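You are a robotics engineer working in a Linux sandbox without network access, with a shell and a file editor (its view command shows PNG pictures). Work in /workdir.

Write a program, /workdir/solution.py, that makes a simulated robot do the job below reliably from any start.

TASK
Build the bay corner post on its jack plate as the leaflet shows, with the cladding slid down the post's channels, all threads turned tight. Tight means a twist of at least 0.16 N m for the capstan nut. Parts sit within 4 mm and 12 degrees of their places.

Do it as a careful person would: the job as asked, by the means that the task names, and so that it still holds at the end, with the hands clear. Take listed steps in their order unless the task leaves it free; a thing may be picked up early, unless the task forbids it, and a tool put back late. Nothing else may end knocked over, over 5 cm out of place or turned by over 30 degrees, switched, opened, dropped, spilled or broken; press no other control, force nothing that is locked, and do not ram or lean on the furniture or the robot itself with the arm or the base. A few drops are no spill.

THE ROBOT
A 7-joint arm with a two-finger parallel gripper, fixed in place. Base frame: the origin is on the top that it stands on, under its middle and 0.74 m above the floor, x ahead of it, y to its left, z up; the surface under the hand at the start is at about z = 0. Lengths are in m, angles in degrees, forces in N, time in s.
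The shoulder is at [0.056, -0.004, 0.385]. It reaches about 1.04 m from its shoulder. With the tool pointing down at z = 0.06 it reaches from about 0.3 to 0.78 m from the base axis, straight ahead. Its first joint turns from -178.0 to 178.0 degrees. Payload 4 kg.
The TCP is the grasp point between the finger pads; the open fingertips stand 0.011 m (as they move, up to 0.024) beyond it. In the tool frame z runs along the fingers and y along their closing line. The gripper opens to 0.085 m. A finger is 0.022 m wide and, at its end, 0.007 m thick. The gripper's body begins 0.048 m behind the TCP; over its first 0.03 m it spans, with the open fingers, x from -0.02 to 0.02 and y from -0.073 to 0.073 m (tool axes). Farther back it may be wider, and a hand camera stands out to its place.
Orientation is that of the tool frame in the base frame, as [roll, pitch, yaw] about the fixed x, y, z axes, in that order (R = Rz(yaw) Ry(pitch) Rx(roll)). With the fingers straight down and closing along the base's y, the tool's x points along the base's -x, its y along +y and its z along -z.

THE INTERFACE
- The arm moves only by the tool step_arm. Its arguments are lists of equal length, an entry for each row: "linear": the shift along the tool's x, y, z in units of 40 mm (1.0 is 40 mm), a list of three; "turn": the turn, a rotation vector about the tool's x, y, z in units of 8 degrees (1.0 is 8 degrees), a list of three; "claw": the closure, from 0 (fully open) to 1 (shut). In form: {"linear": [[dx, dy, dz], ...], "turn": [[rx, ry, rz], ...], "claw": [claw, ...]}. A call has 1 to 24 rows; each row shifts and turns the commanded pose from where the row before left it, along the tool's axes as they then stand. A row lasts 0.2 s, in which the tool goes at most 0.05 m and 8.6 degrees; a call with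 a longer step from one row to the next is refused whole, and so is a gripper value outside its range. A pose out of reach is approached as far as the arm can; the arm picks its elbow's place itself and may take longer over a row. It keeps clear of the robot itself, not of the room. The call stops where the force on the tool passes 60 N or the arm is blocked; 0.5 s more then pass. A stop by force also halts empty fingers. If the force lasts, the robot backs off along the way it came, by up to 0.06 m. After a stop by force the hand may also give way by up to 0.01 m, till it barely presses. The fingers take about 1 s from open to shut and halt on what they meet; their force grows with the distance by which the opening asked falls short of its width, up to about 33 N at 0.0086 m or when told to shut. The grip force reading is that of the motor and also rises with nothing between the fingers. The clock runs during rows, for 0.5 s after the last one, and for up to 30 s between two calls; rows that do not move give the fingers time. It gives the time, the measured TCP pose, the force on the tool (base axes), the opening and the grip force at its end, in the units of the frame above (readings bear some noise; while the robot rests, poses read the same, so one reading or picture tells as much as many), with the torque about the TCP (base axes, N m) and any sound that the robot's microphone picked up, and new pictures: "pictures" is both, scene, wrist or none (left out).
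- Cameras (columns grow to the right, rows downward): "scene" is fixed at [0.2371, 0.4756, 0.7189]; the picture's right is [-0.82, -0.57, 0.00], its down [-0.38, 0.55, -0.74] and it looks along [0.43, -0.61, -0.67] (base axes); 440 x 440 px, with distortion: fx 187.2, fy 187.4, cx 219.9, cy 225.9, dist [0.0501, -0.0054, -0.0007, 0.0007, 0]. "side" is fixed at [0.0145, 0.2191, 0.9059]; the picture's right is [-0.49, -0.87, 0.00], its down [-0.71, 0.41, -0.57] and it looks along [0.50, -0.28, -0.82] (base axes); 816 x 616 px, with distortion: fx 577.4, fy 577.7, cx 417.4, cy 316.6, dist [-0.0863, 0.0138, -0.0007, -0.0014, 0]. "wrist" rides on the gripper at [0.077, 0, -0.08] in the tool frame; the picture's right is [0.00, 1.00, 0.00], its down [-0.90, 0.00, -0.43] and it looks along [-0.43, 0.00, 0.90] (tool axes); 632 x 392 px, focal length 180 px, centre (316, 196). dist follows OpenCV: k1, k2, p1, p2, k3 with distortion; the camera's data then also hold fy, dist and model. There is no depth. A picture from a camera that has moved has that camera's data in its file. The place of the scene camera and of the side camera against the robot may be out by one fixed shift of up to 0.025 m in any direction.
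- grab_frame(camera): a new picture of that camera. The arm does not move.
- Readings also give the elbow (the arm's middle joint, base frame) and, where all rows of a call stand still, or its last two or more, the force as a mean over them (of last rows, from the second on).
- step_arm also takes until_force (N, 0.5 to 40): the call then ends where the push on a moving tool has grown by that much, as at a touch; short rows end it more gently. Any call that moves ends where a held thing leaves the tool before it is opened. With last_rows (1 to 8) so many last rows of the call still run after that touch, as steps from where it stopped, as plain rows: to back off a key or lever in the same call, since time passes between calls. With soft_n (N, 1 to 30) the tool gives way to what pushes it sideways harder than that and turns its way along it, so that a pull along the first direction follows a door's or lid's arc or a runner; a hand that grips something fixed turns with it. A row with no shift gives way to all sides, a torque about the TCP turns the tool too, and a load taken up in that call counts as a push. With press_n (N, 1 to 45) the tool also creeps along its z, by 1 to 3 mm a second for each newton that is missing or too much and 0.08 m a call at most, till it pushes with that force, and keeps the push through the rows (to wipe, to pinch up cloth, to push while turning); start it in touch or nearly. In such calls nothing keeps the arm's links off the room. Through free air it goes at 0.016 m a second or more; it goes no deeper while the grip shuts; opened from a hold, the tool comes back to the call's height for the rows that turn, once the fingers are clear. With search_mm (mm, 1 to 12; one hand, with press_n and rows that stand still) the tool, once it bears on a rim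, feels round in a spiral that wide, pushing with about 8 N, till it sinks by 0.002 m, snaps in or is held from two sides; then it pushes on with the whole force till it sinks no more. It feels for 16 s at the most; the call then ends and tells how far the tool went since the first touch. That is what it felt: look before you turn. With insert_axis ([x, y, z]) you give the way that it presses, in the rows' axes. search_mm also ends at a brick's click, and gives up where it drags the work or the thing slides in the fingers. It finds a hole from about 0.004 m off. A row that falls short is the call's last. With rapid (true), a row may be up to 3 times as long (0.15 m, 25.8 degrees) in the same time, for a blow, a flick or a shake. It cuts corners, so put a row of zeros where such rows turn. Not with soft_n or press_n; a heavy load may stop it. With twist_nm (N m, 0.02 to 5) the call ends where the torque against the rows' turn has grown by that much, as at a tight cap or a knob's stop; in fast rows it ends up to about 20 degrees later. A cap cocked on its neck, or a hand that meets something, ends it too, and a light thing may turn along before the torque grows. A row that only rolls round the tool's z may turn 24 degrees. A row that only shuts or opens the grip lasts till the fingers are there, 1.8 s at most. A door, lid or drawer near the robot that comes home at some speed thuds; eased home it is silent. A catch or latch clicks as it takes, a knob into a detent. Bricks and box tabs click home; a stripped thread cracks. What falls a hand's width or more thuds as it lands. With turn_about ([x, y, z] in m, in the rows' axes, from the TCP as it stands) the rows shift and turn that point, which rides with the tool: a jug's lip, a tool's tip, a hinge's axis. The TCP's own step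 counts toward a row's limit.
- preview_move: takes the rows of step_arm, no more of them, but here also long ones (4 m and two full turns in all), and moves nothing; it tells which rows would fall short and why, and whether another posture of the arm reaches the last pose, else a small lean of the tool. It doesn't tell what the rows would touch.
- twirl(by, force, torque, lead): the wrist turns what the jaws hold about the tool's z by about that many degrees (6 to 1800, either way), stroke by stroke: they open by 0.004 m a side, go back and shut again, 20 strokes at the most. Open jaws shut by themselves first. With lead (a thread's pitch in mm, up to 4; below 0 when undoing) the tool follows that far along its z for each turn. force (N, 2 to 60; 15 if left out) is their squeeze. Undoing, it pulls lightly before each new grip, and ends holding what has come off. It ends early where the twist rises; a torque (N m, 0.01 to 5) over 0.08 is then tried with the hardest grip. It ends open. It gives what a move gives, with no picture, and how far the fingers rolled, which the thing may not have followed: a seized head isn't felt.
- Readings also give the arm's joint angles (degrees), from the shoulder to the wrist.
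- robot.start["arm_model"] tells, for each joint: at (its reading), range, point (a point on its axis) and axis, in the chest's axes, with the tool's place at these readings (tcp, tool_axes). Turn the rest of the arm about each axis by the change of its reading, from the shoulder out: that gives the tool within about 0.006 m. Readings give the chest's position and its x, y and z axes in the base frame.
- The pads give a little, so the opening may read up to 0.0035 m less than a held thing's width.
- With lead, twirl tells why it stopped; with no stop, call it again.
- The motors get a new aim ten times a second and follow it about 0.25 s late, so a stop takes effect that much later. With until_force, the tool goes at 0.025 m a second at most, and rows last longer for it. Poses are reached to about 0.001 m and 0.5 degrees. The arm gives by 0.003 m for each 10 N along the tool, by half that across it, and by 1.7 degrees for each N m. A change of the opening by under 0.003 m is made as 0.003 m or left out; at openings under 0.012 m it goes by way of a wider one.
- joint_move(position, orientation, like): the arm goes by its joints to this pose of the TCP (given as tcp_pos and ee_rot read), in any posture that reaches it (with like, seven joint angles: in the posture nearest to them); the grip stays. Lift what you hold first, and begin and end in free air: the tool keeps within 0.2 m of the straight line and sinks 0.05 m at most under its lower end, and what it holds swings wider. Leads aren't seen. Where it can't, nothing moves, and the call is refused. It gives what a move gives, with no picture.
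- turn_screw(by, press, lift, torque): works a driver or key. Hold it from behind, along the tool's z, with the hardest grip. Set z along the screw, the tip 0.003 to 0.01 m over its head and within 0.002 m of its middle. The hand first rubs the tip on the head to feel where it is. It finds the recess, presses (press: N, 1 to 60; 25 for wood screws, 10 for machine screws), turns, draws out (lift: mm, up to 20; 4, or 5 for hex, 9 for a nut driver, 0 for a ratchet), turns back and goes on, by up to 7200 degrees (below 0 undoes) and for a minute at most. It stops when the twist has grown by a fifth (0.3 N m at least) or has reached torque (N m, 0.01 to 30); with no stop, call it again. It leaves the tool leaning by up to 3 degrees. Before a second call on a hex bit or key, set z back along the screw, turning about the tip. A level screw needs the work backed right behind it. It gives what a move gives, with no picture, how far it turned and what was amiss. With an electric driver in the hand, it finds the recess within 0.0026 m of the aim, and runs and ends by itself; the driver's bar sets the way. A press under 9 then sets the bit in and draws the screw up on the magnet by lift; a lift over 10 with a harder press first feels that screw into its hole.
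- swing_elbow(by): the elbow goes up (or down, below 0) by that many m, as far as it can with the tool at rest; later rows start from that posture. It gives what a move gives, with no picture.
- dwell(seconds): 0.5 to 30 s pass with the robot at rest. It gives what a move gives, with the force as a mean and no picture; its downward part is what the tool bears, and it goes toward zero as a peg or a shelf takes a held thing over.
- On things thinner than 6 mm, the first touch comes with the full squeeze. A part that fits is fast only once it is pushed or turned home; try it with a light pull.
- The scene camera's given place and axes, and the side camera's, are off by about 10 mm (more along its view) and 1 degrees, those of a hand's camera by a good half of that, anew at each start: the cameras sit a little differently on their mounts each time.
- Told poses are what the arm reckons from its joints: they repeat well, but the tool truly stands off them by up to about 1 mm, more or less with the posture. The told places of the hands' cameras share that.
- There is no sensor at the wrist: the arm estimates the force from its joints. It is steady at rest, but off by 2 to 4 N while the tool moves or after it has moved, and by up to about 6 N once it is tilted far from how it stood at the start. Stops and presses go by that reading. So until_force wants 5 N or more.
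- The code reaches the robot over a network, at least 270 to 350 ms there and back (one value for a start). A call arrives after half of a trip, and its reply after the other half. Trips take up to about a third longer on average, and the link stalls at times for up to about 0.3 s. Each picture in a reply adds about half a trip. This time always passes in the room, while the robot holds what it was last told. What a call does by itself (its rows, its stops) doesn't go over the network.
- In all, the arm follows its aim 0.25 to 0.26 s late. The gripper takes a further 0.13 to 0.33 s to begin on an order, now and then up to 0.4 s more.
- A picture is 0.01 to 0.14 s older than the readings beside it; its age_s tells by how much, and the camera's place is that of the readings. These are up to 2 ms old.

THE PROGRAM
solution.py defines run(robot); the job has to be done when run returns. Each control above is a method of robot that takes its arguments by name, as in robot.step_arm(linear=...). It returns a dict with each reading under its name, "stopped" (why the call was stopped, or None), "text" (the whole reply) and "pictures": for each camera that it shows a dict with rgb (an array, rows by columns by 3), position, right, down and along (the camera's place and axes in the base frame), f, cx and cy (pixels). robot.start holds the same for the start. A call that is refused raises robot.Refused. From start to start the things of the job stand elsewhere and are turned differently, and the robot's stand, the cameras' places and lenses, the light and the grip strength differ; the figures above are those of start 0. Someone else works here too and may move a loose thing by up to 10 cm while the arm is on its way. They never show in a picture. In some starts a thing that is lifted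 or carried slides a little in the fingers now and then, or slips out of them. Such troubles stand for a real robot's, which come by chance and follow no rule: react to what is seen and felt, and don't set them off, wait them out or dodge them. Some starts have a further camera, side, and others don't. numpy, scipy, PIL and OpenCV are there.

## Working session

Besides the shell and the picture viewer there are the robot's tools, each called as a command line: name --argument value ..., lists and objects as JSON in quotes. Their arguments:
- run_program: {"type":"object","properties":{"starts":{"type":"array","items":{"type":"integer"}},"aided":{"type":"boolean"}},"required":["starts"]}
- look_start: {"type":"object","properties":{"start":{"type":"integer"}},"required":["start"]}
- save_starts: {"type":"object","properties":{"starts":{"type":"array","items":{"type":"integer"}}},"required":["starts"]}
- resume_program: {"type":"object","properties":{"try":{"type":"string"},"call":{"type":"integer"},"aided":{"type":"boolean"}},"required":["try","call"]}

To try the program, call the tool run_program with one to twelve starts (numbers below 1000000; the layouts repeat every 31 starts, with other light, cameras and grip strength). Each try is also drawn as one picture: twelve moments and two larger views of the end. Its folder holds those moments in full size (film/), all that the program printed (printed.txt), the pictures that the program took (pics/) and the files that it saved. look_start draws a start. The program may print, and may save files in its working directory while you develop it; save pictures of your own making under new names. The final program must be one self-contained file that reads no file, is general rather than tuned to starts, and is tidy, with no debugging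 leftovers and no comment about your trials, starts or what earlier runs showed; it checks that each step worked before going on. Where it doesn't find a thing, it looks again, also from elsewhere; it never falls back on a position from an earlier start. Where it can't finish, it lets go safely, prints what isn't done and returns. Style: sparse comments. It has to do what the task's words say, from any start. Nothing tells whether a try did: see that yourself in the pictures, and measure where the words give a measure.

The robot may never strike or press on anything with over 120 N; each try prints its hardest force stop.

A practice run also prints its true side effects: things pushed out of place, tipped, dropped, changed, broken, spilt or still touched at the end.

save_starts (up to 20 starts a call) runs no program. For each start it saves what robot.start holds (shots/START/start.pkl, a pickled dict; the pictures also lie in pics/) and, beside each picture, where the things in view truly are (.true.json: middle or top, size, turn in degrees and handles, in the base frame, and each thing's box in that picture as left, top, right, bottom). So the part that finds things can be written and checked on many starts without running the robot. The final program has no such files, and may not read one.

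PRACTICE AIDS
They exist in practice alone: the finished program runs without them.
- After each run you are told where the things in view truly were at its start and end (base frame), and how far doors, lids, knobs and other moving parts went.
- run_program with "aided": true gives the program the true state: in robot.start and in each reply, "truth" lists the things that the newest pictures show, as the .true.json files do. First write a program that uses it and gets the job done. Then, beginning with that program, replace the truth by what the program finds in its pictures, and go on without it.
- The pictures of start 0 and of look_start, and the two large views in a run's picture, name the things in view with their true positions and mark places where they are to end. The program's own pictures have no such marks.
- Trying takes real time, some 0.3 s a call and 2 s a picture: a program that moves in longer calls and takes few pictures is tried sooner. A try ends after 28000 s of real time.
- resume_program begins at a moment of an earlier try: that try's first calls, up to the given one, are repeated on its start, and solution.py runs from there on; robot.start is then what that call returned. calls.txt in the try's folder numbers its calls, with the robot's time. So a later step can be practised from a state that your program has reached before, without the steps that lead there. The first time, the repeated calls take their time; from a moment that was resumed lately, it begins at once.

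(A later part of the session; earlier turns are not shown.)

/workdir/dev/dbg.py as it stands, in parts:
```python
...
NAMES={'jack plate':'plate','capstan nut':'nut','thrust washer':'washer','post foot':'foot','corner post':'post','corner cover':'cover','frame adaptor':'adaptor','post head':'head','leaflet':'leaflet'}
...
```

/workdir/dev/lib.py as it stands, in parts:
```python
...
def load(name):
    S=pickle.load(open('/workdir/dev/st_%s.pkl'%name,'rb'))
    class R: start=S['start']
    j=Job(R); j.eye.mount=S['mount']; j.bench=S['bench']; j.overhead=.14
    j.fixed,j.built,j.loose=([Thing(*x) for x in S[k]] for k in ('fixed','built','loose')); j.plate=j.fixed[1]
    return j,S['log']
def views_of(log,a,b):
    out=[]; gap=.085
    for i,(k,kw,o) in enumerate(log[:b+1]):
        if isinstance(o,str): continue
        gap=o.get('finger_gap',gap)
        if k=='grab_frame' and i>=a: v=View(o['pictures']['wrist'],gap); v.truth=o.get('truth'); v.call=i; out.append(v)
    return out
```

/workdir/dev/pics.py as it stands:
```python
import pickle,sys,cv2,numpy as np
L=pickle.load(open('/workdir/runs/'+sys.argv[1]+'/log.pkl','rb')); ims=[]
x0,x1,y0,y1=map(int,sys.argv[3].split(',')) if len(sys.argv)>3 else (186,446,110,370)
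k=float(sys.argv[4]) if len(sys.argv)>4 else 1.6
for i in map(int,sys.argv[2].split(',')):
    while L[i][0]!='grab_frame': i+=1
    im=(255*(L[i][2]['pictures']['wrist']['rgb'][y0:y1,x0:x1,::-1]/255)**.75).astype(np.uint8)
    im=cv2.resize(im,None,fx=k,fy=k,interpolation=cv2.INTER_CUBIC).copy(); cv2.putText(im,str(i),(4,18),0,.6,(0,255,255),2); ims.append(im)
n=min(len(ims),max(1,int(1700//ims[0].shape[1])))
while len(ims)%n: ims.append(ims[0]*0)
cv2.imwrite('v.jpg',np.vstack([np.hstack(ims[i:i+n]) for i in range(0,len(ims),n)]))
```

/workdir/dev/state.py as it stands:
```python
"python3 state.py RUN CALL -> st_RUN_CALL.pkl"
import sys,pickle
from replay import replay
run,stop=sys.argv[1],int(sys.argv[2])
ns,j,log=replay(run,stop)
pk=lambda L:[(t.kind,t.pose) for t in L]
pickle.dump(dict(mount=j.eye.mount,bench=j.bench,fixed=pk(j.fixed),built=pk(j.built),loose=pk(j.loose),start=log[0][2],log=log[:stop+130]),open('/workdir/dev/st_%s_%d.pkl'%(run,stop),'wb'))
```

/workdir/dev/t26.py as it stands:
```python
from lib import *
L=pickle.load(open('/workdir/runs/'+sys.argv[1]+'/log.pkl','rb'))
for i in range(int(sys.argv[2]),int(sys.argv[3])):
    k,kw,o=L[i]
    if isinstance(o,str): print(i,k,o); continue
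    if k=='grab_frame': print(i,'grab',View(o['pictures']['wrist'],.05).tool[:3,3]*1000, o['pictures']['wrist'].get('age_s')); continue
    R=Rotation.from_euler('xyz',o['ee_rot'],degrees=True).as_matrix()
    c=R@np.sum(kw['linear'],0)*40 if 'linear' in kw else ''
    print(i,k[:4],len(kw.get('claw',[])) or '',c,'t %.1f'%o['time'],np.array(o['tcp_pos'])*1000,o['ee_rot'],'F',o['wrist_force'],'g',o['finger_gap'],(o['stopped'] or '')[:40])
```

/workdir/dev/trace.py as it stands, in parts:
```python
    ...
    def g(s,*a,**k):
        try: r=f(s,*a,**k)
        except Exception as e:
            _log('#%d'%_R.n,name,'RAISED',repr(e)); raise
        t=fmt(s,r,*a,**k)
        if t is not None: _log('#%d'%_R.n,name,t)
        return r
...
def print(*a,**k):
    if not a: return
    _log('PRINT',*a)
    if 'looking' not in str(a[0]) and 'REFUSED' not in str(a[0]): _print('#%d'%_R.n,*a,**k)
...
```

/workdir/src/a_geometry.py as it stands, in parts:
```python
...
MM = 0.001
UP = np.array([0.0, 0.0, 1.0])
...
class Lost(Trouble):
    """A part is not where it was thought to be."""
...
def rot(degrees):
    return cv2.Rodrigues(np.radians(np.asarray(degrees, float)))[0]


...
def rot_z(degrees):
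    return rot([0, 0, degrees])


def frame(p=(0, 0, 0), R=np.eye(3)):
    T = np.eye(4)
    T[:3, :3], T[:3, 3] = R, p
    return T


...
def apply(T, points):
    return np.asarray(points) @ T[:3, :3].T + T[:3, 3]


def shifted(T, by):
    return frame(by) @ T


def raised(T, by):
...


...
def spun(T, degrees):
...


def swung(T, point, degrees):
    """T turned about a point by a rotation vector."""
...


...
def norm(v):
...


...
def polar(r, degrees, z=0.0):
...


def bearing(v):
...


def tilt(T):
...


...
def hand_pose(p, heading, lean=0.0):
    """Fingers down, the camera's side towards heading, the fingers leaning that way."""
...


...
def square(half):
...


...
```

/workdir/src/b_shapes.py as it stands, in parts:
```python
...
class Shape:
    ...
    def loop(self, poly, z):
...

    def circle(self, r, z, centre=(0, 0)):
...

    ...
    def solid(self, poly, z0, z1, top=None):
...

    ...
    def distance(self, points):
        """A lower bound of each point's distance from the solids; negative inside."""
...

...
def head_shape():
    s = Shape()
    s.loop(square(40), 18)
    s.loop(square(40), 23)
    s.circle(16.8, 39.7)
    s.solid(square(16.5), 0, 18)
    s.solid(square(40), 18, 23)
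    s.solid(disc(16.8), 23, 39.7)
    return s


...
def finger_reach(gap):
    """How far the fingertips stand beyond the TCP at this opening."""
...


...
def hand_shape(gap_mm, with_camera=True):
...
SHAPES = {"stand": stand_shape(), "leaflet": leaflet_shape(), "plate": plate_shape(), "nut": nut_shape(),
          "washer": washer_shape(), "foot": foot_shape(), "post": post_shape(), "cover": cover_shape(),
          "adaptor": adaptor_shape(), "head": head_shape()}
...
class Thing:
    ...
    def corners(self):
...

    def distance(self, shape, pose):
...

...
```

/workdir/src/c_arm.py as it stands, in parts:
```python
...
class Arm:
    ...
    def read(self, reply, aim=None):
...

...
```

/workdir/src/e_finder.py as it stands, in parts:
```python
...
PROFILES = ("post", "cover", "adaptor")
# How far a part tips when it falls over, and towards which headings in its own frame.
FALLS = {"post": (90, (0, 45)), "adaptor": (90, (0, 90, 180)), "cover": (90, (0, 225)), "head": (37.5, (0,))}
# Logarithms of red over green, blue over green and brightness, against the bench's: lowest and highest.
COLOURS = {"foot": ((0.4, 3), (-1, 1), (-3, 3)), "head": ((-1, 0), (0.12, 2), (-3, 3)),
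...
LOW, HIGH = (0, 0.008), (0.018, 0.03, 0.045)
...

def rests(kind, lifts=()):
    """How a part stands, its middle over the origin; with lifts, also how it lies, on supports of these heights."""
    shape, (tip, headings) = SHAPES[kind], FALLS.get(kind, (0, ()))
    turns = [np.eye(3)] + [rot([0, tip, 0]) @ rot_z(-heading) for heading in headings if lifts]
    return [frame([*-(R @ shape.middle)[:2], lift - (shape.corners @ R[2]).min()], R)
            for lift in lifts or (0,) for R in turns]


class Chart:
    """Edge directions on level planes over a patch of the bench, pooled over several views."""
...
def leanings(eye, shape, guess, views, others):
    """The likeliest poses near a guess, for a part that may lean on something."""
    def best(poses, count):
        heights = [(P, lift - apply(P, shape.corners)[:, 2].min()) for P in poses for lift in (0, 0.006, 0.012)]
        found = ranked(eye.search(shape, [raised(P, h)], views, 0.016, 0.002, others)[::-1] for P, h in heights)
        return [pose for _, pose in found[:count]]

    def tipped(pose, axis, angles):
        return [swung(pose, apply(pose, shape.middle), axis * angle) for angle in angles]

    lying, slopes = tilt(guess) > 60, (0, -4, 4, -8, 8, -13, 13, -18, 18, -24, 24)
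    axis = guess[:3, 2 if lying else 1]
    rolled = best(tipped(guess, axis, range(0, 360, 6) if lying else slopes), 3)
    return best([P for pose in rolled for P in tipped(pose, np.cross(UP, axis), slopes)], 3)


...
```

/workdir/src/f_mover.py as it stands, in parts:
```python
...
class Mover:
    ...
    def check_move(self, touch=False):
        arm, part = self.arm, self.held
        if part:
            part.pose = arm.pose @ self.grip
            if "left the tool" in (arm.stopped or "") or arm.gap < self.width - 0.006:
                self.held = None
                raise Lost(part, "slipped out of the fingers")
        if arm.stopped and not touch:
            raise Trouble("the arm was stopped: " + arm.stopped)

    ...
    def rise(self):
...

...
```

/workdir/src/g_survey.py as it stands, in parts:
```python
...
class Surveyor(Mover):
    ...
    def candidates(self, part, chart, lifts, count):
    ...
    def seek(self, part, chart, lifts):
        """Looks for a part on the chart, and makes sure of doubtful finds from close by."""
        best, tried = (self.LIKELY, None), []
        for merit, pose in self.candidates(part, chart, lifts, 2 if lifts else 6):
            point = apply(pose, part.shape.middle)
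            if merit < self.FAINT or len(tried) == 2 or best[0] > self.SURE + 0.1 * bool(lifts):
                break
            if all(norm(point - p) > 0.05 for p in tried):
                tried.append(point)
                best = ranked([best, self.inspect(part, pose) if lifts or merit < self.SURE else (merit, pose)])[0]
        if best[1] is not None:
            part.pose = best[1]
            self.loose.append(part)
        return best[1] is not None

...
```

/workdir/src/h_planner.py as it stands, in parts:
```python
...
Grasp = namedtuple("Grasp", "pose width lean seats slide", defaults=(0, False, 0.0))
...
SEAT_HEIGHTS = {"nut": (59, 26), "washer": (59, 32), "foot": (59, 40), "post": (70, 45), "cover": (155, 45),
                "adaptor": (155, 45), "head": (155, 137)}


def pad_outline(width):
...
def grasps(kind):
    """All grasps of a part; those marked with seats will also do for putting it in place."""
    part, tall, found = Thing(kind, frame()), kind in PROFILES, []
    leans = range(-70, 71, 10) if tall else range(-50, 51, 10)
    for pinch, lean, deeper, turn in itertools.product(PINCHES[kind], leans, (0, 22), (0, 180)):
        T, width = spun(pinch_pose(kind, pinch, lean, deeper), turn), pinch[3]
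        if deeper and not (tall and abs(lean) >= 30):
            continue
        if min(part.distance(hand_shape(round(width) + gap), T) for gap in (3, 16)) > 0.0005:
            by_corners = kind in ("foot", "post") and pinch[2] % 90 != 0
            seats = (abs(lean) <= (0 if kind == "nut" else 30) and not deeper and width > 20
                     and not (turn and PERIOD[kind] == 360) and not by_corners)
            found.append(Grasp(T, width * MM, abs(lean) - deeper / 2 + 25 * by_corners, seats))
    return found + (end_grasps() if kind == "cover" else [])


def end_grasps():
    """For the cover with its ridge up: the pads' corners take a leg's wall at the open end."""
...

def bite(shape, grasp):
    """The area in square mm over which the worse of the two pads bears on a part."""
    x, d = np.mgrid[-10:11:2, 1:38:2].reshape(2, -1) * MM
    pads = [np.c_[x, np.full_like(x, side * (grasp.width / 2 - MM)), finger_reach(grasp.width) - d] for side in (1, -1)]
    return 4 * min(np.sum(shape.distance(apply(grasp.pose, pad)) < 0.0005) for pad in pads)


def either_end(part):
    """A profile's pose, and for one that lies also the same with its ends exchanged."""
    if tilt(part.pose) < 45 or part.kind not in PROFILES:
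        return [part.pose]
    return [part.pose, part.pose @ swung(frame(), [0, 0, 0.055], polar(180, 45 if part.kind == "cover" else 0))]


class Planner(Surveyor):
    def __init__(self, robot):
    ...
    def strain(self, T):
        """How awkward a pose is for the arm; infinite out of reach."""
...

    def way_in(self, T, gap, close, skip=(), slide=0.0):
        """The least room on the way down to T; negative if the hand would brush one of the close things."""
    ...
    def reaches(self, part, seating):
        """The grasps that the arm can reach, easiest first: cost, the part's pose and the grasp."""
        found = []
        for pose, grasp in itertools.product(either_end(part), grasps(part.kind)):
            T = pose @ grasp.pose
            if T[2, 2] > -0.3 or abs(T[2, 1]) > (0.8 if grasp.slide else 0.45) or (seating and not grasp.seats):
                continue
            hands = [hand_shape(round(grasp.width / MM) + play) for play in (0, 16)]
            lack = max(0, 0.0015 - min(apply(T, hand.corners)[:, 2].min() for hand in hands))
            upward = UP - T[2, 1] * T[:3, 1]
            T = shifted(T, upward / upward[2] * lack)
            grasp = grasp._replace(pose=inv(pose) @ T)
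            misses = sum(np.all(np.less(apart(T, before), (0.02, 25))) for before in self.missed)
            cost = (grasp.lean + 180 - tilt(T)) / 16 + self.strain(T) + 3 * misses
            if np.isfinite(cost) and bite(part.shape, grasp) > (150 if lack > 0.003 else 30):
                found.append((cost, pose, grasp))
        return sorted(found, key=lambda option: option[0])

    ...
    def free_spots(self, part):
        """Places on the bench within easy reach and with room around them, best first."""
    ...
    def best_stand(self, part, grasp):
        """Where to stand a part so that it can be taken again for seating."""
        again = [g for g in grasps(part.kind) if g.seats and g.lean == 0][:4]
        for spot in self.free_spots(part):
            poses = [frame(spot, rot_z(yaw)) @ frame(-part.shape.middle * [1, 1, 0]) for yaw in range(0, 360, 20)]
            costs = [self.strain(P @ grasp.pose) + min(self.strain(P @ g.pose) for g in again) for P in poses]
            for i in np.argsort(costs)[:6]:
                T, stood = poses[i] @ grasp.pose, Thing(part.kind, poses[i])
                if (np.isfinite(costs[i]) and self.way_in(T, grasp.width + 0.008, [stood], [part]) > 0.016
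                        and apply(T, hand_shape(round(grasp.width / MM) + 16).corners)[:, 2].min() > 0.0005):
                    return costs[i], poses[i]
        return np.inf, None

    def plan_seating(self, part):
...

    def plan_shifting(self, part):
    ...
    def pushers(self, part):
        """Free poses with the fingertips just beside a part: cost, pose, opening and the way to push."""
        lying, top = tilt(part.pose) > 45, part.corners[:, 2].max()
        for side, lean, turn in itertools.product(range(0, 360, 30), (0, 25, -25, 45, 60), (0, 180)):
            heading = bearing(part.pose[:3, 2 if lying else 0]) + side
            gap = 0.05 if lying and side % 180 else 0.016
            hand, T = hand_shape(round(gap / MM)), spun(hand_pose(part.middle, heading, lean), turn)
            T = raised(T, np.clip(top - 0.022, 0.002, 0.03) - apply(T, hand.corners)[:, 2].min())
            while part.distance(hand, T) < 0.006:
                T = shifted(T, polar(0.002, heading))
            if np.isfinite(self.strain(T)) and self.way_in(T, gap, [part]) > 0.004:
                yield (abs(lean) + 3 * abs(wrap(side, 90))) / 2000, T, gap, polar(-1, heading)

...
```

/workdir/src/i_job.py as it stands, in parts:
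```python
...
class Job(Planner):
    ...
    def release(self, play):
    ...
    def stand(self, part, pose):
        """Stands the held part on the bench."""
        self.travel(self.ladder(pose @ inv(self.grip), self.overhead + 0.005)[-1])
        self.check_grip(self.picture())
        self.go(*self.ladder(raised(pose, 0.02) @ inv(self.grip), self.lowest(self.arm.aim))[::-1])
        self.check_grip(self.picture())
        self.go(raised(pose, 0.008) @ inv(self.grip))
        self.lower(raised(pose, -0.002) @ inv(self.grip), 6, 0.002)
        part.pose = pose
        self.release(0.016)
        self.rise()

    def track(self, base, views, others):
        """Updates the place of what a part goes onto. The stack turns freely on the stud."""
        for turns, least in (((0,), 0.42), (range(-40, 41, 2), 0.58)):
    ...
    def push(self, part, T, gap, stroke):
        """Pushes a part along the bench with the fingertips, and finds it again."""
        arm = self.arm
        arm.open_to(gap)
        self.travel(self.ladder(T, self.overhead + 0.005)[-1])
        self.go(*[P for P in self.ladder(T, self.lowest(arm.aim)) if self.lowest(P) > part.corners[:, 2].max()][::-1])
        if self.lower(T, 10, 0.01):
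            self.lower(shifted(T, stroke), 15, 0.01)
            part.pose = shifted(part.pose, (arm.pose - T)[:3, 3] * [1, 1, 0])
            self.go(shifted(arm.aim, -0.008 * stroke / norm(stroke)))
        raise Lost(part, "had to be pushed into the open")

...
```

```bash
cd /workdir; for s in 6 28 9 12; do echo "== $s"; grep -E "PRINT|refind|plan_pushing|CHAOS|lower   15|lower   10" runs/030_start$s/dbg.txt | grep -v REFUSED | sed 's/; looking for it//; s/PRINT the //; s/ tilt \[[^]]*\]//; s/slipped out of the fingers/SLIP/; s/had to be pushed into the open/PUSHED/; s/CHAOS \([a-z]*\) .*/CHAOS \1/; s/  */ /g; s/\.[0-9]*//g' | cut -c1-100 | tr '\n' '|'; echo; done; cd dev; python3 - <<'EOF'
import pickle
L=pickle.load(open('../runs/029_start239/log.pkl','rb'))
print([t for t in L[169][2]['truth'] if 'post' in t['name']])
EOF
```

```text
== 6
CHAOS post|post SLIP|#141 refind post [-85 171 21] yaw 145|#141 plan_pushing post None|CHAOS cover|cover SLIP|#240 refind cover [ 12 -69 37] yaw -54|#240 plan_pushing cover lean 0 gap 50 stroke [-25 117 0 ] from [437 316 32] to [411 434 32]|#245 lower 15 t 788 z 51 F [0, -0, 0] gap 50 stop None|cover PUSHED|#265 refind cover [ 2 -78 36] yaw -62|CHAOS adaptor|adaptor SLIP|#347 refind adaptor [241 377 27] yaw -6|#347 plan_pushing adaptor lean 25 gap 50 stroke [-139 -113 0 ] from [ 574 -174 28] to [ 434 -288 28]|#354 lower 15 t 1137 z 52 F [1, 2, 0] gap 49 stop None|adaptor PUSHED|#374 refind adaptor [391 249 27] yaw -5|CHAOS adaptor|adaptor SLIP|#459 refind adaptor [197 222 -20 ] yaw -118|#459 plan_pushing adaptor lean 0 gap 50 stroke [-44 -40 0 ] from [517 -17 11 ] to [473 -57 11 ]|#465 lower 15 t 1407 z 23 F [0, 0, -0] gap 50 stop None|adaptor PUSHED|#485 refind adaptor [250 221 -20] yaw -137|head SLIP|#562 refind head [214 16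 -1] yaw 164|head has moved|#661 refind head [230 108 -1] yaw -150|head SLIP|#695 refind head [102 74 -1 ] yaw 135|head is not between the fingers|#727 refind head [102 74 -1 ] yaw 136|head is not between the fingers|#760 refind head [103 74 -1] yaw 136|head is not between the fingers|#789 refind head [103 74 -1] yaw 136|PRINT Stopped: DEV LIMIT Not fitted: head|
== 28
washer SLIP|#83 refind washer [ 76 -111 -0] yaw 0|CHAOS post|post SLIP|#164 refind post [-283 -34 0] yaw 55|CHAOS cover|cover SLIP|#221 refind cover [-369 -37 37] yaw -38|#221 plan_pushing cover lean 0 gap 50 stroke [-54 171 0 ] from [ 81 293 32 ] to [ 26 465 32 ]|#227 lower 15 t 746 z 51 F [-0, -3, 1] gap 50 stop None|cover PUSHED|#247 refind cover [-421 125 37] yaw 149|cover SLIP|#275 refind cover [-340 253 37 ] yaw 9|cover SLIP|#305 refind cover [-330 242 37] yaw -105|CHAOS adaptor|adaptor SLIP|#383 refind adaptor [228 -28 -20] yaw 112|#383 plan_pushing adaptor lean 0 gap 50 stroke [-54 -24 0 ] from [606 331 11 ] to [551 306 11 ]|#389 lower 15 t 1286 z 23 F [0, 0, 2] gap 49 stop None|adaptor PUSHED|#409 refind adaptor [181 -50 -20 ] yaw 89|adaptor SLIP|#512 refind adaptor [238 95 -20] yaw -18|#512 plan_pushing adaptor lean 25 gap 16 stroke [-83 -86 0 ] from [677 444 11] to [593 358 11]|#519 lower 15 t 1582 z 29 F [-0, 0, 0] gap 15 stop None|adaptor PUSHED|#539 refind adaptor [160 13 -20] yaw 20|adaptor SLIP|#580 refind adaptor [ 200 -363 -20] yaw -64|CHAOS adaptor|adaptor SLIP|#641 refind adaptor [ 252 -349 -20] yaw -82|adaptor SLIP|#694 refind adaptor [116 -93 -0] yaw -120|PRINT The post is built|
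== 9
cover SLIP|#166 refind cover [-171 -80 37] yaw -150|#166 plan_pushing cover lean 25 gap 16 stroke [-178 25 0 ] from [728 344 31] to [550 370 31]|#171 lower 15 t 603 z 56 F [-0, -0, 0] gap 15 stop None|cover PUSHED|#191 refind cover [-150 -125 37 ] yaw -144|cover SLIP|#227 refind cover [-180 -180 37] yaw -139|adaptor SLIP|#361 refind adaptor [166 20 -21] yaw -127|#361 plan_pushing adaptor lean 60 gap 50 stroke [ 37 -114 0 ] from [465 74 10] to [502 -39 10]|#368 lower 15 t 1126 z 50 F [-0, 1, -0] gap 50 stop None|adaptor PUSHED|#388 refind adaptor [115 99 -20] yaw -82|adaptor SLIP|#418 refind adaptor [123 106 -20 ] yaw -89|adaptor SLIP|#454 refind adaptor [ 71 -214 -21 ] yaw 144|PRINT The post is built|
== 12
nut has moved|#52 refind nut [ 93 112 -0] yaw -0|CHAOS post|post SLIP|#166 refind post [-377 151 0] yaw 40|CHAOS cover|cover SLIP|#245 refind cover [-101 -40 38] yaw 15|#245 plan_pushing cover lean 25 gap 50 stroke [ 44 174 0 ] from [243 178 33] to [287 353 33]|#252 lower 15 t 869 z 53 F [0, -1, 0] gap 50 stop None|cover PUSHED|#272 refind cover [-60 116 37] yaw -130|PRINT The post is built|
[{'name': 'post foot', 'centre': [0.5, 0.311, 0.055], 'size': [0.08, 0.08, 0.03], 'yaw': -90.0, 'tilt': 0, 'foot_top_z': [0.04, 0.07]}, {'name': 'corner post', 'centre': [0.112, 0.451, 0.028], 'size': [0.054, 0.054, 0.11], 'yaw': 71.0, 'tilt': 90, 'foot_top_z': [-0.01, 0.066]}, {'name': 'post head', 'centre': [0.64, 0.495, 0.02], 'size': [0.08, 0.08, 0.04], 'yaw': -93.0, 'tilt': 0, 'foot_top_z': [0.0, 0.04]}]
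```

```bash
cd /workdir/dev; sed -n '/#695 refind head/,/#760 refind/p' ../runs/030_start6/dbg.txt | grep -v candidates | cut -c1-170; python3 t26.py 030_start6 700 708 | cut -c1-170;  python3 pics.py 030_start6 690,700,702,704 156,476,60,320 1.3
```

```text
#695 refind head [102.22  74.48  -1.3 ] tilt [-0.   -0.01] yaw 135.79
#695 plan_seating head lean 0 w 33 play 16 goal 90
#703 confirm   head True m0.50 ERR [-0.3 -1.  -1.5] tilt 0/180
#707 pick RAISED Lost('the head is not between the fingers')
PRINT the head is not between the fingers; looking for it
#727 inspect head 0.70 [102.29  74.43  -1.7 ] tilt [-0.65  0.15] yaw 136.10 ERR [-0.7 -0.3 -1.9] tilt 1/180
#727 refind head [102.29  74.43  -1.7 ] tilt [-0.65  0.15] yaw 136.10
#727 plan_seating head lean 0 w 33 play 16 goal 180
#741 pick RAISED Lost('the head is not between the fingers')
PRINT the head is not between the fingers; looking for it
#760 inspect head 0.71 [103.09  74.16  -1.83] tilt [-0.5   0.16] yaw 136.33 ERR [-0.5 -0.7 -2. ] tilt 1/180
#760 refind head [103.09  74.16  -1.83] tilt [-0.5   0.16] yaw 136.33
700 step 5 [ -0.1   -0.79 -79.58] t 2008.5 [517.  113.6  86.6] [-179.9, 0.0, 31.0] F [-1.1, 0.4, 0.5] g 0.0493 
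701 grab [516.77 113.62  87.42] 0.041
702 step 4 [  0.13  -0.02 -39.92] t 2011.5 [517.2 113.5  46.9] [-179.9, 0.1, 31.5] F [-1.1, 0.3, 0.9] g 0.0493 
703 grab [517.01 113.61  47.35] 0.051
704 step 1 [0.37 0.38 0.  ] t 2013.0 [518.2 114.3  47. ] [-179.9, 0.0, 30.5] F [-1.3, 0.4, 0.1] g 0.0493 
705 step 1 [-0.34 -0.18  0.  ] t 2014.1 [517.1 113.3  46.6] [-179.9, 0.0, 30.5] F [-0.6, -0.6, -1.4] g 0.0493 
706 step 1 [ 0.43  0.52 -0.  ] t 2015.1 [518.1 114.3  47. ] [-179.9, 0.0, 30.5] F [-1.0, -0.8, -1.1] g 0.0493 
707 step 1 [0. 0. 0.] t 2017.2 [517.2 114.3  46.6] [179.8, -0.1, 30.5] F [-1.3, 0.8, -1.7] g 0.0448 
```

View /workdir/dev/v.jpg

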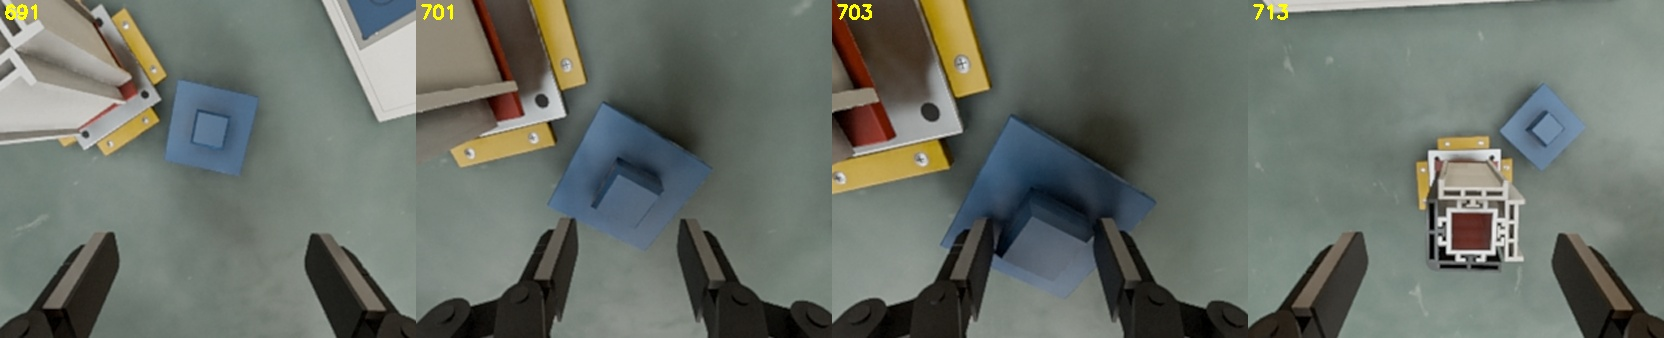

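```bash
cd /workdir/dev; cat > t59.py <<'EOF'
from lib import *
for d in sorted(glob.glob('../runs/02[2-9]_*')+glob.glob('../runs/030_*')+glob.glob('../runs/01[5-9]_*')):
    try: L=pickle.load(open(d+'/log.pkl','rb'))
    except Exception: continue
    ev=[]; g0=None
    def near(o,p,r):
        c=[t for t in o.get('truth') or [] if NAMES.get(t['name']) in PROFILES and norm(np.array(t['centre'])-p)<r]
        return min(c,key=lambda t:norm(np.array(t['centre'])-p)) if c else None
    last=None
    for i,(k,kw,o) in enumerate(L):
        if isinstance(o,str): continue
        if k=='grab_frame': last=o; continue
        if k=='step_arm' and kw['claw'][-1]==1 and g0 is None and o['finger_gap']>.008 and last:
            g0=o['finger_gap']; p=np.array(o['tcp_pos']); t=near(last,p,.07)
            ev.append(('pick',p,t,i))
        elif g0 is not None and 'finger_gap' in o:
            if k=='step_arm' and kw['claw'][-1]<1: ev.append(('let',np.array(o['tcp_pos']),None,i)); g0=None
            elif o['finger_gap']<g0-.005: ev.append(('slip',np.array(o['tcp_pos']),None,i)); g0=None
    for a,b,c,e,f in zip(ev,ev[1:],ev[2:],ev[3:],ev[4:]):
        if a[0]=='pick' and a[2] and a[2]['tilt'] in (0,180) and c[0]=='pick' and c[2] and 60<c[2]['tilt']<120 and e[0]=='let' and f[0]=='pick' and f[2] and f[2]['name']==a[2]['name']:
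            top=(c[1]-c[2]['centre'])[:2]; top/=norm(top); top*=1 if f[2]['tilt']==a[2]['tilt'] else -1
            dsp=(np.array(c[2]['centre'])-b[1])[:2]
            print(d[-12:],a[2]['name'],b[0],'drop %.0f moved %.0f cos %.2f'%((b[1][2]-a[1][2])*1000,norm(dsp)*1000,top@dsp/norm(dsp)))
    del L
EOF
python3 t59.py; python3 state.py 030_start6 695 2>&1 | tail -1; python3 pics.py 030_start6 701,703,722,725 256,376,160,280 3.4
```

```text
/017_start21 corner cover let drop 193 moved 148 cos 0.86
/017_start21 frame adaptor let drop 177 moved 169 cos 0.93
/017_start22 frame adaptor let drop 195 moved 164 cos 0.99
/023_start19 corner cover slip drop 110 moved 74 cos 0.40
s/023_start9 corner cover slip drop 147 moved 94 cos 1.00
025_start200 frame adaptor slip drop 181 moved 86 cos 0.98
025_start201 frame adaptor slip drop 172 moved 51 cos 0.70
025_start205 corner post slip drop 116 moved 116 cos 1.00
026_start211 frame adaptor slip drop 179 moved 82 cos 0.96
026_start218 frame adaptor slip drop 95 moved 93 cos 0.97
026_start219 frame adaptor slip drop 178 moved 149 cos 0.94
028_start241 frame adaptor slip drop 158 moved 78 cos 1.00
029_start234 frame adaptor slip drop 125 moved 87 cos 1.00
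/030_start12 corner cover let drop 40 moved 171 cos 0.93
/030_start28 frame adaptor let drop 40 moved 83 cos 0.68
/030_start28 frame adaptor let drop 41 moved 131 cos 0.60
s/030_start6 corner cover let drop 40 moved 110 cos 1.00
```

View /workdir/dev/v.jpg

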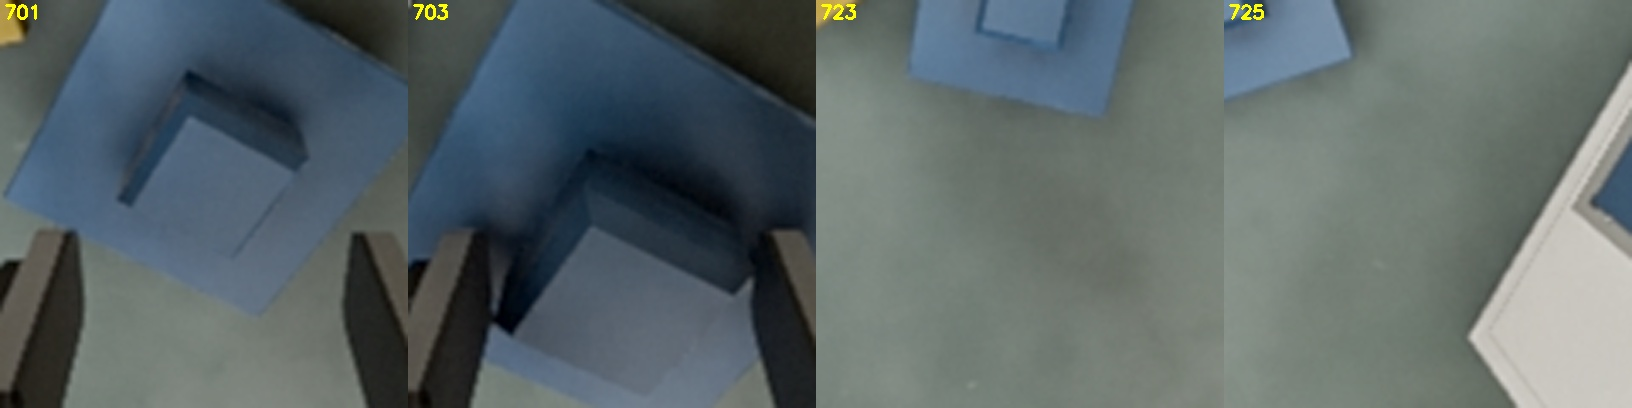

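```bash
cd /workdir; cp -r src dev/src_030; python3 - <<'EOF'
def sub(p,*pairs):
    s=open(p).read()
    for a,b in pairs:
        assert s.count(a)==1,(p,a,s.count(a))
        s=s.replace(a,b)
    open(p,'w').write(s)
sub('src/b_shapes.py',('''    s.loop(square(40), 18)
    s.loop(square(40), 23)
    s.circle(16.8, 39.7)
    s.solid(square(16.5), 0, 18)
''','''    for half, z in ((13.5, 0), (16.5, 5), (40, 18), (40, 23)):
        s.loop(square(half), z)
    s.circle(16.8, 39.7)
    s.solid(square(13.5), 0, 5, square(16.5))
    s.solid(square(16.5), 5, 18)
'''))
sub('src/e_finder.py',
('''# How far a part tips when it falls over, and towards which headings in its own frame.
FALLS = {"post": (90, (0, 45)), "adaptor": (90, (0, 90, 180)), "cover": (90, (0, 225)), "head": (37.5, (0,))}
''','''# How far a part may tip when it falls over, and towards which heading in its own frame.
FALLS = {"post": [(90, 0), (90, 45)], "adaptor": [(90, 0), (90, 90), (90, 180)], "cover": [(90, 0), (90, 225)],
         "head": [(34, 0), (180, 0)], "foot": [(137, 0), (180, 0)]}
'''),
('''def rests(kind, lifts=()):
    """How a part stands, its middle over the origin; with lifts, also how it lies, on supports of these heights."""
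    shape, (tip, headings) = SHAPES[kind], FALLS.get(kind, (0, ()))
    turns = [np.eye(3)] + [rot([0, tip, 0]) @ rot_z(-heading) for heading in headings if lifts]
    return [frame([*-(R @ shape.middle)[:2], lift - (shape.corners @ R[2]).min()], R)
            for lift in lifts or (0,) for R in turns]
''','''def resting(shape, R):
    """A shape turned by R, with its middle over the origin and its lowest corner on the bench."""
    return frame([*-(R @ shape.middle)[:2], -(shape.corners @ R[2]).min()], R)


def rests(kind, lifts=()):
    """How a part stands; with lifts, also how it lies, on supports of these heights."""
    turns = [np.eye(3)] + [rot([0, tip, 0]) @ rot_z(-heading) for tip, heading in FALLS.get(kind, ()) if lifts]
    return [raised(resting(SHAPES[kind], R), lift) for lift in lifts or (0,) for R in turns]


def either_end(kind, pose):
    """A part's pose, and for a profile that lies also the same with its ends exchanged."""
    if tilt(pose) < 45 or kind not in PROFILES:
        return [pose]
    return [pose, pose @ swung(frame(), [0, 0, 0.055], polar(180, 45 if kind == "cover" else 0))]


def same_way_up(part, pose):
    """Tells the ends of a newly found profile apart: one that topples lies with its top away from where it fell."""
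    if part.pose is None:
        return pose
    axis = part.pose[:3, 2]
    towards = axis + axis[2] * (apply(pose, part.shape.middle) - part.middle) * [30, 30, 0]
    return max(either_end(part.kind, pose), key=lambda P: P[:3, 2] @ towards)
'''),
('''lying, slopes = tilt(guess) > 60,''','''lying, slopes = abs(guess[2, 2]) < 0.5,'''))
sub('src/g_survey.py',("            part.pose = best[1]\n","            part.pose = same_way_up(part, best[1])\n"))
sub('src/h_planner.py',
('''def either_end(part):
    """A profile's pose, and for one that lies also the same with its ends exchanged."""
    if tilt(part.pose) < 45 or part.kind not in PROFILES:
        return [part.pose]
    return [part.pose, part.pose @ swung(frame(), [0, 0, 0.055], polar(180, 45 if part.kind == "cover" else 0))]


''',''),
('''    return found + (end_grasps() if kind == "cover" else [])
''','''    return found + (end_grasps() if kind == "cover" else []) + (flange_grasps(kind) if kind in FLANGES else [])
'''),
('''def bite(shape, grasp):''','''def flange_grasps(kind):
    """For a part that lies upside down: across its flange, from the underside."""
    found = []
    for heading, turn in itertools.product(range(0, 360, 90), (0, 180)):
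        T = hand_pose([0, 0, 0], heading, 125)
        T = shifted(T, UP * FLANGES[kind] * MM - apply(T, [0, 0, finger_reach(0.08) - 0.006]))
        found.append(Grasp(spun(T, turn), 0.08))
    return found


def bite(shape, grasp):'''),
('''                "adaptor": (155, 45), "head": (155, 137)}
''','''                "adaptor": (155, 45), "head": (155, 137)}
FLANGES = {"foot": 2.5, "head": 20.5}
'''),
("itertools.product(either_end(part), grasps(part.kind))","itertools.product(either_end(part.kind, part.pose), grasps(part.kind))"),
("+ self.strain(T) + 3 * misses\n","+ self.strain(T) + 3 * misses + 8 * (pose is not part.pose)\n"),
('''        """Where to stand a part so that it can be taken again for seating."""
        again = [g for g in grasps(part.kind) if g.seats and g.lean == 0][:4]
        for spot in self.free_spots(part):
            poses = [frame(spot, rot_z(yaw)) @ frame(-part.shape.middle * [1, 1, 0]) for yaw in range(0, 360, 20)]
            costs = [self.strain(P @ grasp.pose) + min(self.strain(P @ g.pose) for g in again) for P in poses]
''','''        """Where to stand a part so that it can be taken again; held from below, it is set on edge to fall upright."""
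        again = [g for g in grasps(part.kind) if g.seats and g.lean == 0][:4]
        tip = polar(max(0, 108 - tilt(grasp.pose)), bearing(grasp.pose[:3, 2]) + 90)
        for spot in self.free_spots(part):
            places = [frame(spot, rot_z(yaw)) for yaw in range(0, 360, 20)]
            poses = [P @ resting(part.shape, rot(tip)) for P in places]
            costs = [self.strain(P @ grasp.pose) + min(self.strain(place @ g.pose) for g in again)
                     for P, place in zip(poses, places)]
'''),
("lying, top = tilt(part.pose) > 45, part.corners[:, 2].max()","lying, top = abs(part.pose[2, 2]) < 0.7, part.corners[:, 2].max()"),
('''            T = raised(T, np.clip(top - 0.022, 0.002, 0.03) - apply(T, hand.corners)[:, 2].min())
            while part.distance(hand, T) < 0.006:
                T = shifted(T, polar(0.002, heading))
            if np.isfinite(self.strain(T)) and self.way_in(T, gap, [part]) > 0.004:
''','''            T = raised(T, np.clip((top - 0.025) * (lean > 30), 0.003, 0.03) - apply(T, hand.corners)[:, 2].min())
            meets = part.distance(hand, T) < 0
            while part.distance(hand, T) < 0.006:
                T = shifted(T, polar(0.002, heading))
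            if meets and np.isfinite(self.strain(T)) and self.way_in(T, gap, [part]) > 0.004:
'''))
sub('src/i_job.py',('''        self.release(0.016)
        self.rise()
''','''        self.release(0.016)
        self.rise()
        if tilt(pose) > 10:
            raise Lost(part, "had to be turned over")
'''))
EOF
awk 'length>120' src/*.py; cd dev; cat > t60.py <<'EOF'
from t56 import *
j,log=load('030_start6_695'); part=[p for p in j.loose if p.kind=='head'][0]; j.loose.remove(part)
for a,b in ((676,686),(687,695),(709,719),(720,727)):
    V=views_of(log,a,b); F=j.candidates(part,Chart(j.eye,V,frame(part.middle*[1,1,0]),.11,.11),LOW,2)
    print([v.call for v in V],[(round(m,2),round(tilt(P)),round(apply(P,part.shape.corners)[:,2].min()*1000,1)) for m,P in F[:4]])
part.pose=F[0][1]; j.loose.append(part); r=j.plan_shifting(part); print(j.plan_seating(part), r and (r[1].width,np.round((r[0]@r[1].pose)[:3,2],2),tilt(r[3]),np.round((r[3]@r[1].pose)[:3,2:],3),bite(part.shape,r[1])))
print([round(part.distance(hand_shape(g),part.pose@flange_grasps('head')[0].pose)*1000,1) for g in (80,83,85)])
j,log=load('028_start238_176')
for kind in ('head','foot'):
    j,log=load('028_start234_110'); part=[p for p in j.loose if p.kind==kind][0]; j.loose.remove(part)
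    V=views_of(log,1,29); F=j.candidates(part,Chart(j.eye,V,frame(part.middle*[1,1,0]),.11,.11),LOW,2)
    print(kind,[(round(m,2),round(tilt(P))) for m,P in F[:4]])
EOF
python3 t60.py
```

```text
[678, 683, 685] [(np.float64(0.69), 180, np.float64(0.9)), (np.float64(0.65), 0, np.float64(-0.3)), (np.float64(0.49), 180, np.float64(6.9)), (np.float64(0.41), 0, np.float64(7.6))]
[689, 691, 693, 695] [(np.float64(0.75), 180, np.float64(-0.3)), (np.float64(0.71), 0, np.float64(-1.3)), (np.float64(0.46), 180, np.float64(6.9)), (np.float64(0.38), 0, np.float64(-0.6))]
[713, 715, 717, 719] [(np.float64(0.75), 180, np.float64(-0.3)), (np.float64(0.75), 0, np.float64(-0.9)), (np.float64(0.55), 180, np.float64(7.4)), (np.float64(0.51), 0, np.float64(7.7))]
[721, 723, 725, 727] [(np.float64(0.73), 180, np.float64(-0.2)), (np.float64(0.69), 0, np.float64(-1.4)), (np.float64(0.45), 180, np.float64(6.9)), (np.float64(0.35), 0, np.float64(-0.6))]
None None
[np.float64(0.0), np.float64(0.9), np.float64(2.1)]
head [(np.float64(0.66), 0), (np.float64(0.58), 0), (np.float64(0.53), 180), (np.float64(0.52), 180)]
foot [(np.float64(0.76), 0), (np.float64(0.64), 0), (np.float64(0.48), 137), (np.float64(0.46), 180)]
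```

```bash
cd /workdir; ls src dev | head -120; wc -l src/*; cat dev/build.sh
```

```text
dev:
D3.pkl
M3.pkl
a.txt
b.txt
base.py
build.sh
cal
cases0.txt
cases_way.txt
chaos.py
chaos2.py
data.py
dbg.py
dev
drop0.txt
e1.py
e2.py
geo.py
gfit.py
gs.py
kin.py
lay.pkl
lay2.pkl
lib.py
m_scene0.jpg
m_scene1.jpg
m_scene2.jpg
m_scene3.jpg
m_side0.jpg
m_side1.jpg
m_side2.jpg
m_side3.jpg
m_wrist0.jpg
m_wrist1.jpg
m_wrist2.jpg
m_wrist3.jpg
mkcal.py
mklay.py
ov.py
ov.txt
ov2.py
pics.py
replay.py
runs
slips.py
src_015
src_023
src_026
src_028
src_030
st_015_start0_362.pkl
st_016_start14_140.pkl
st_017_start19_404.pkl
st_023_start30_178.pkl
st_028_start234_110.pkl
st_028_start238_176.pkl
st_028_start239_147.pkl
st_029_start239_201.pkl
st_030_start6_695.pkl
state.py
t1.py
t10.py
t11.py
t12.py
t13.py
t14.py
t15.py
t16.py
t17.py
t18.py
t19.py
t2.py
t20.py
t21.py
t22.py
t23.py
t24.py
t25.py
t26.py
t27.py
t28.py
t29.py
t3.py
t30.py
t31.py
t32.py
t33.py
t34.py
t35.py
t36.py
t37.py
t38.py
t39.py
t4.py
t40.py
t41.py
t42.py
t43.py
t44.py
t45.py
t46.py
t47.py
t48.py
t49.py
t5.py
t50.py
t51.py
t52.py
t53.py
t54.py
t55.py
t56.py
t57.py
t58.py
t59.py
t6.py
t60.py
t7.py
t8.py
  141 src/a_geometry.py
  250 src/b_shapes.py
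   97 src/c_arm.py
  208 src/d_eye.py
  206 src/e_finder.py
  154 src/f_mover.py
  174 src/g_survey.py
  249 src/h_planner.py
  277 src/i_job.py
 1756 total
#!/bin/bash
# usage: build.sh extra files...
cd /workdir; cat src/[a-z]_*.py > solution.py; for f in "$@"; do cat dev/$f >> solution.py; done; python3 -c "import ast;ast.parse(open('/workdir/solution.py').read())"
```

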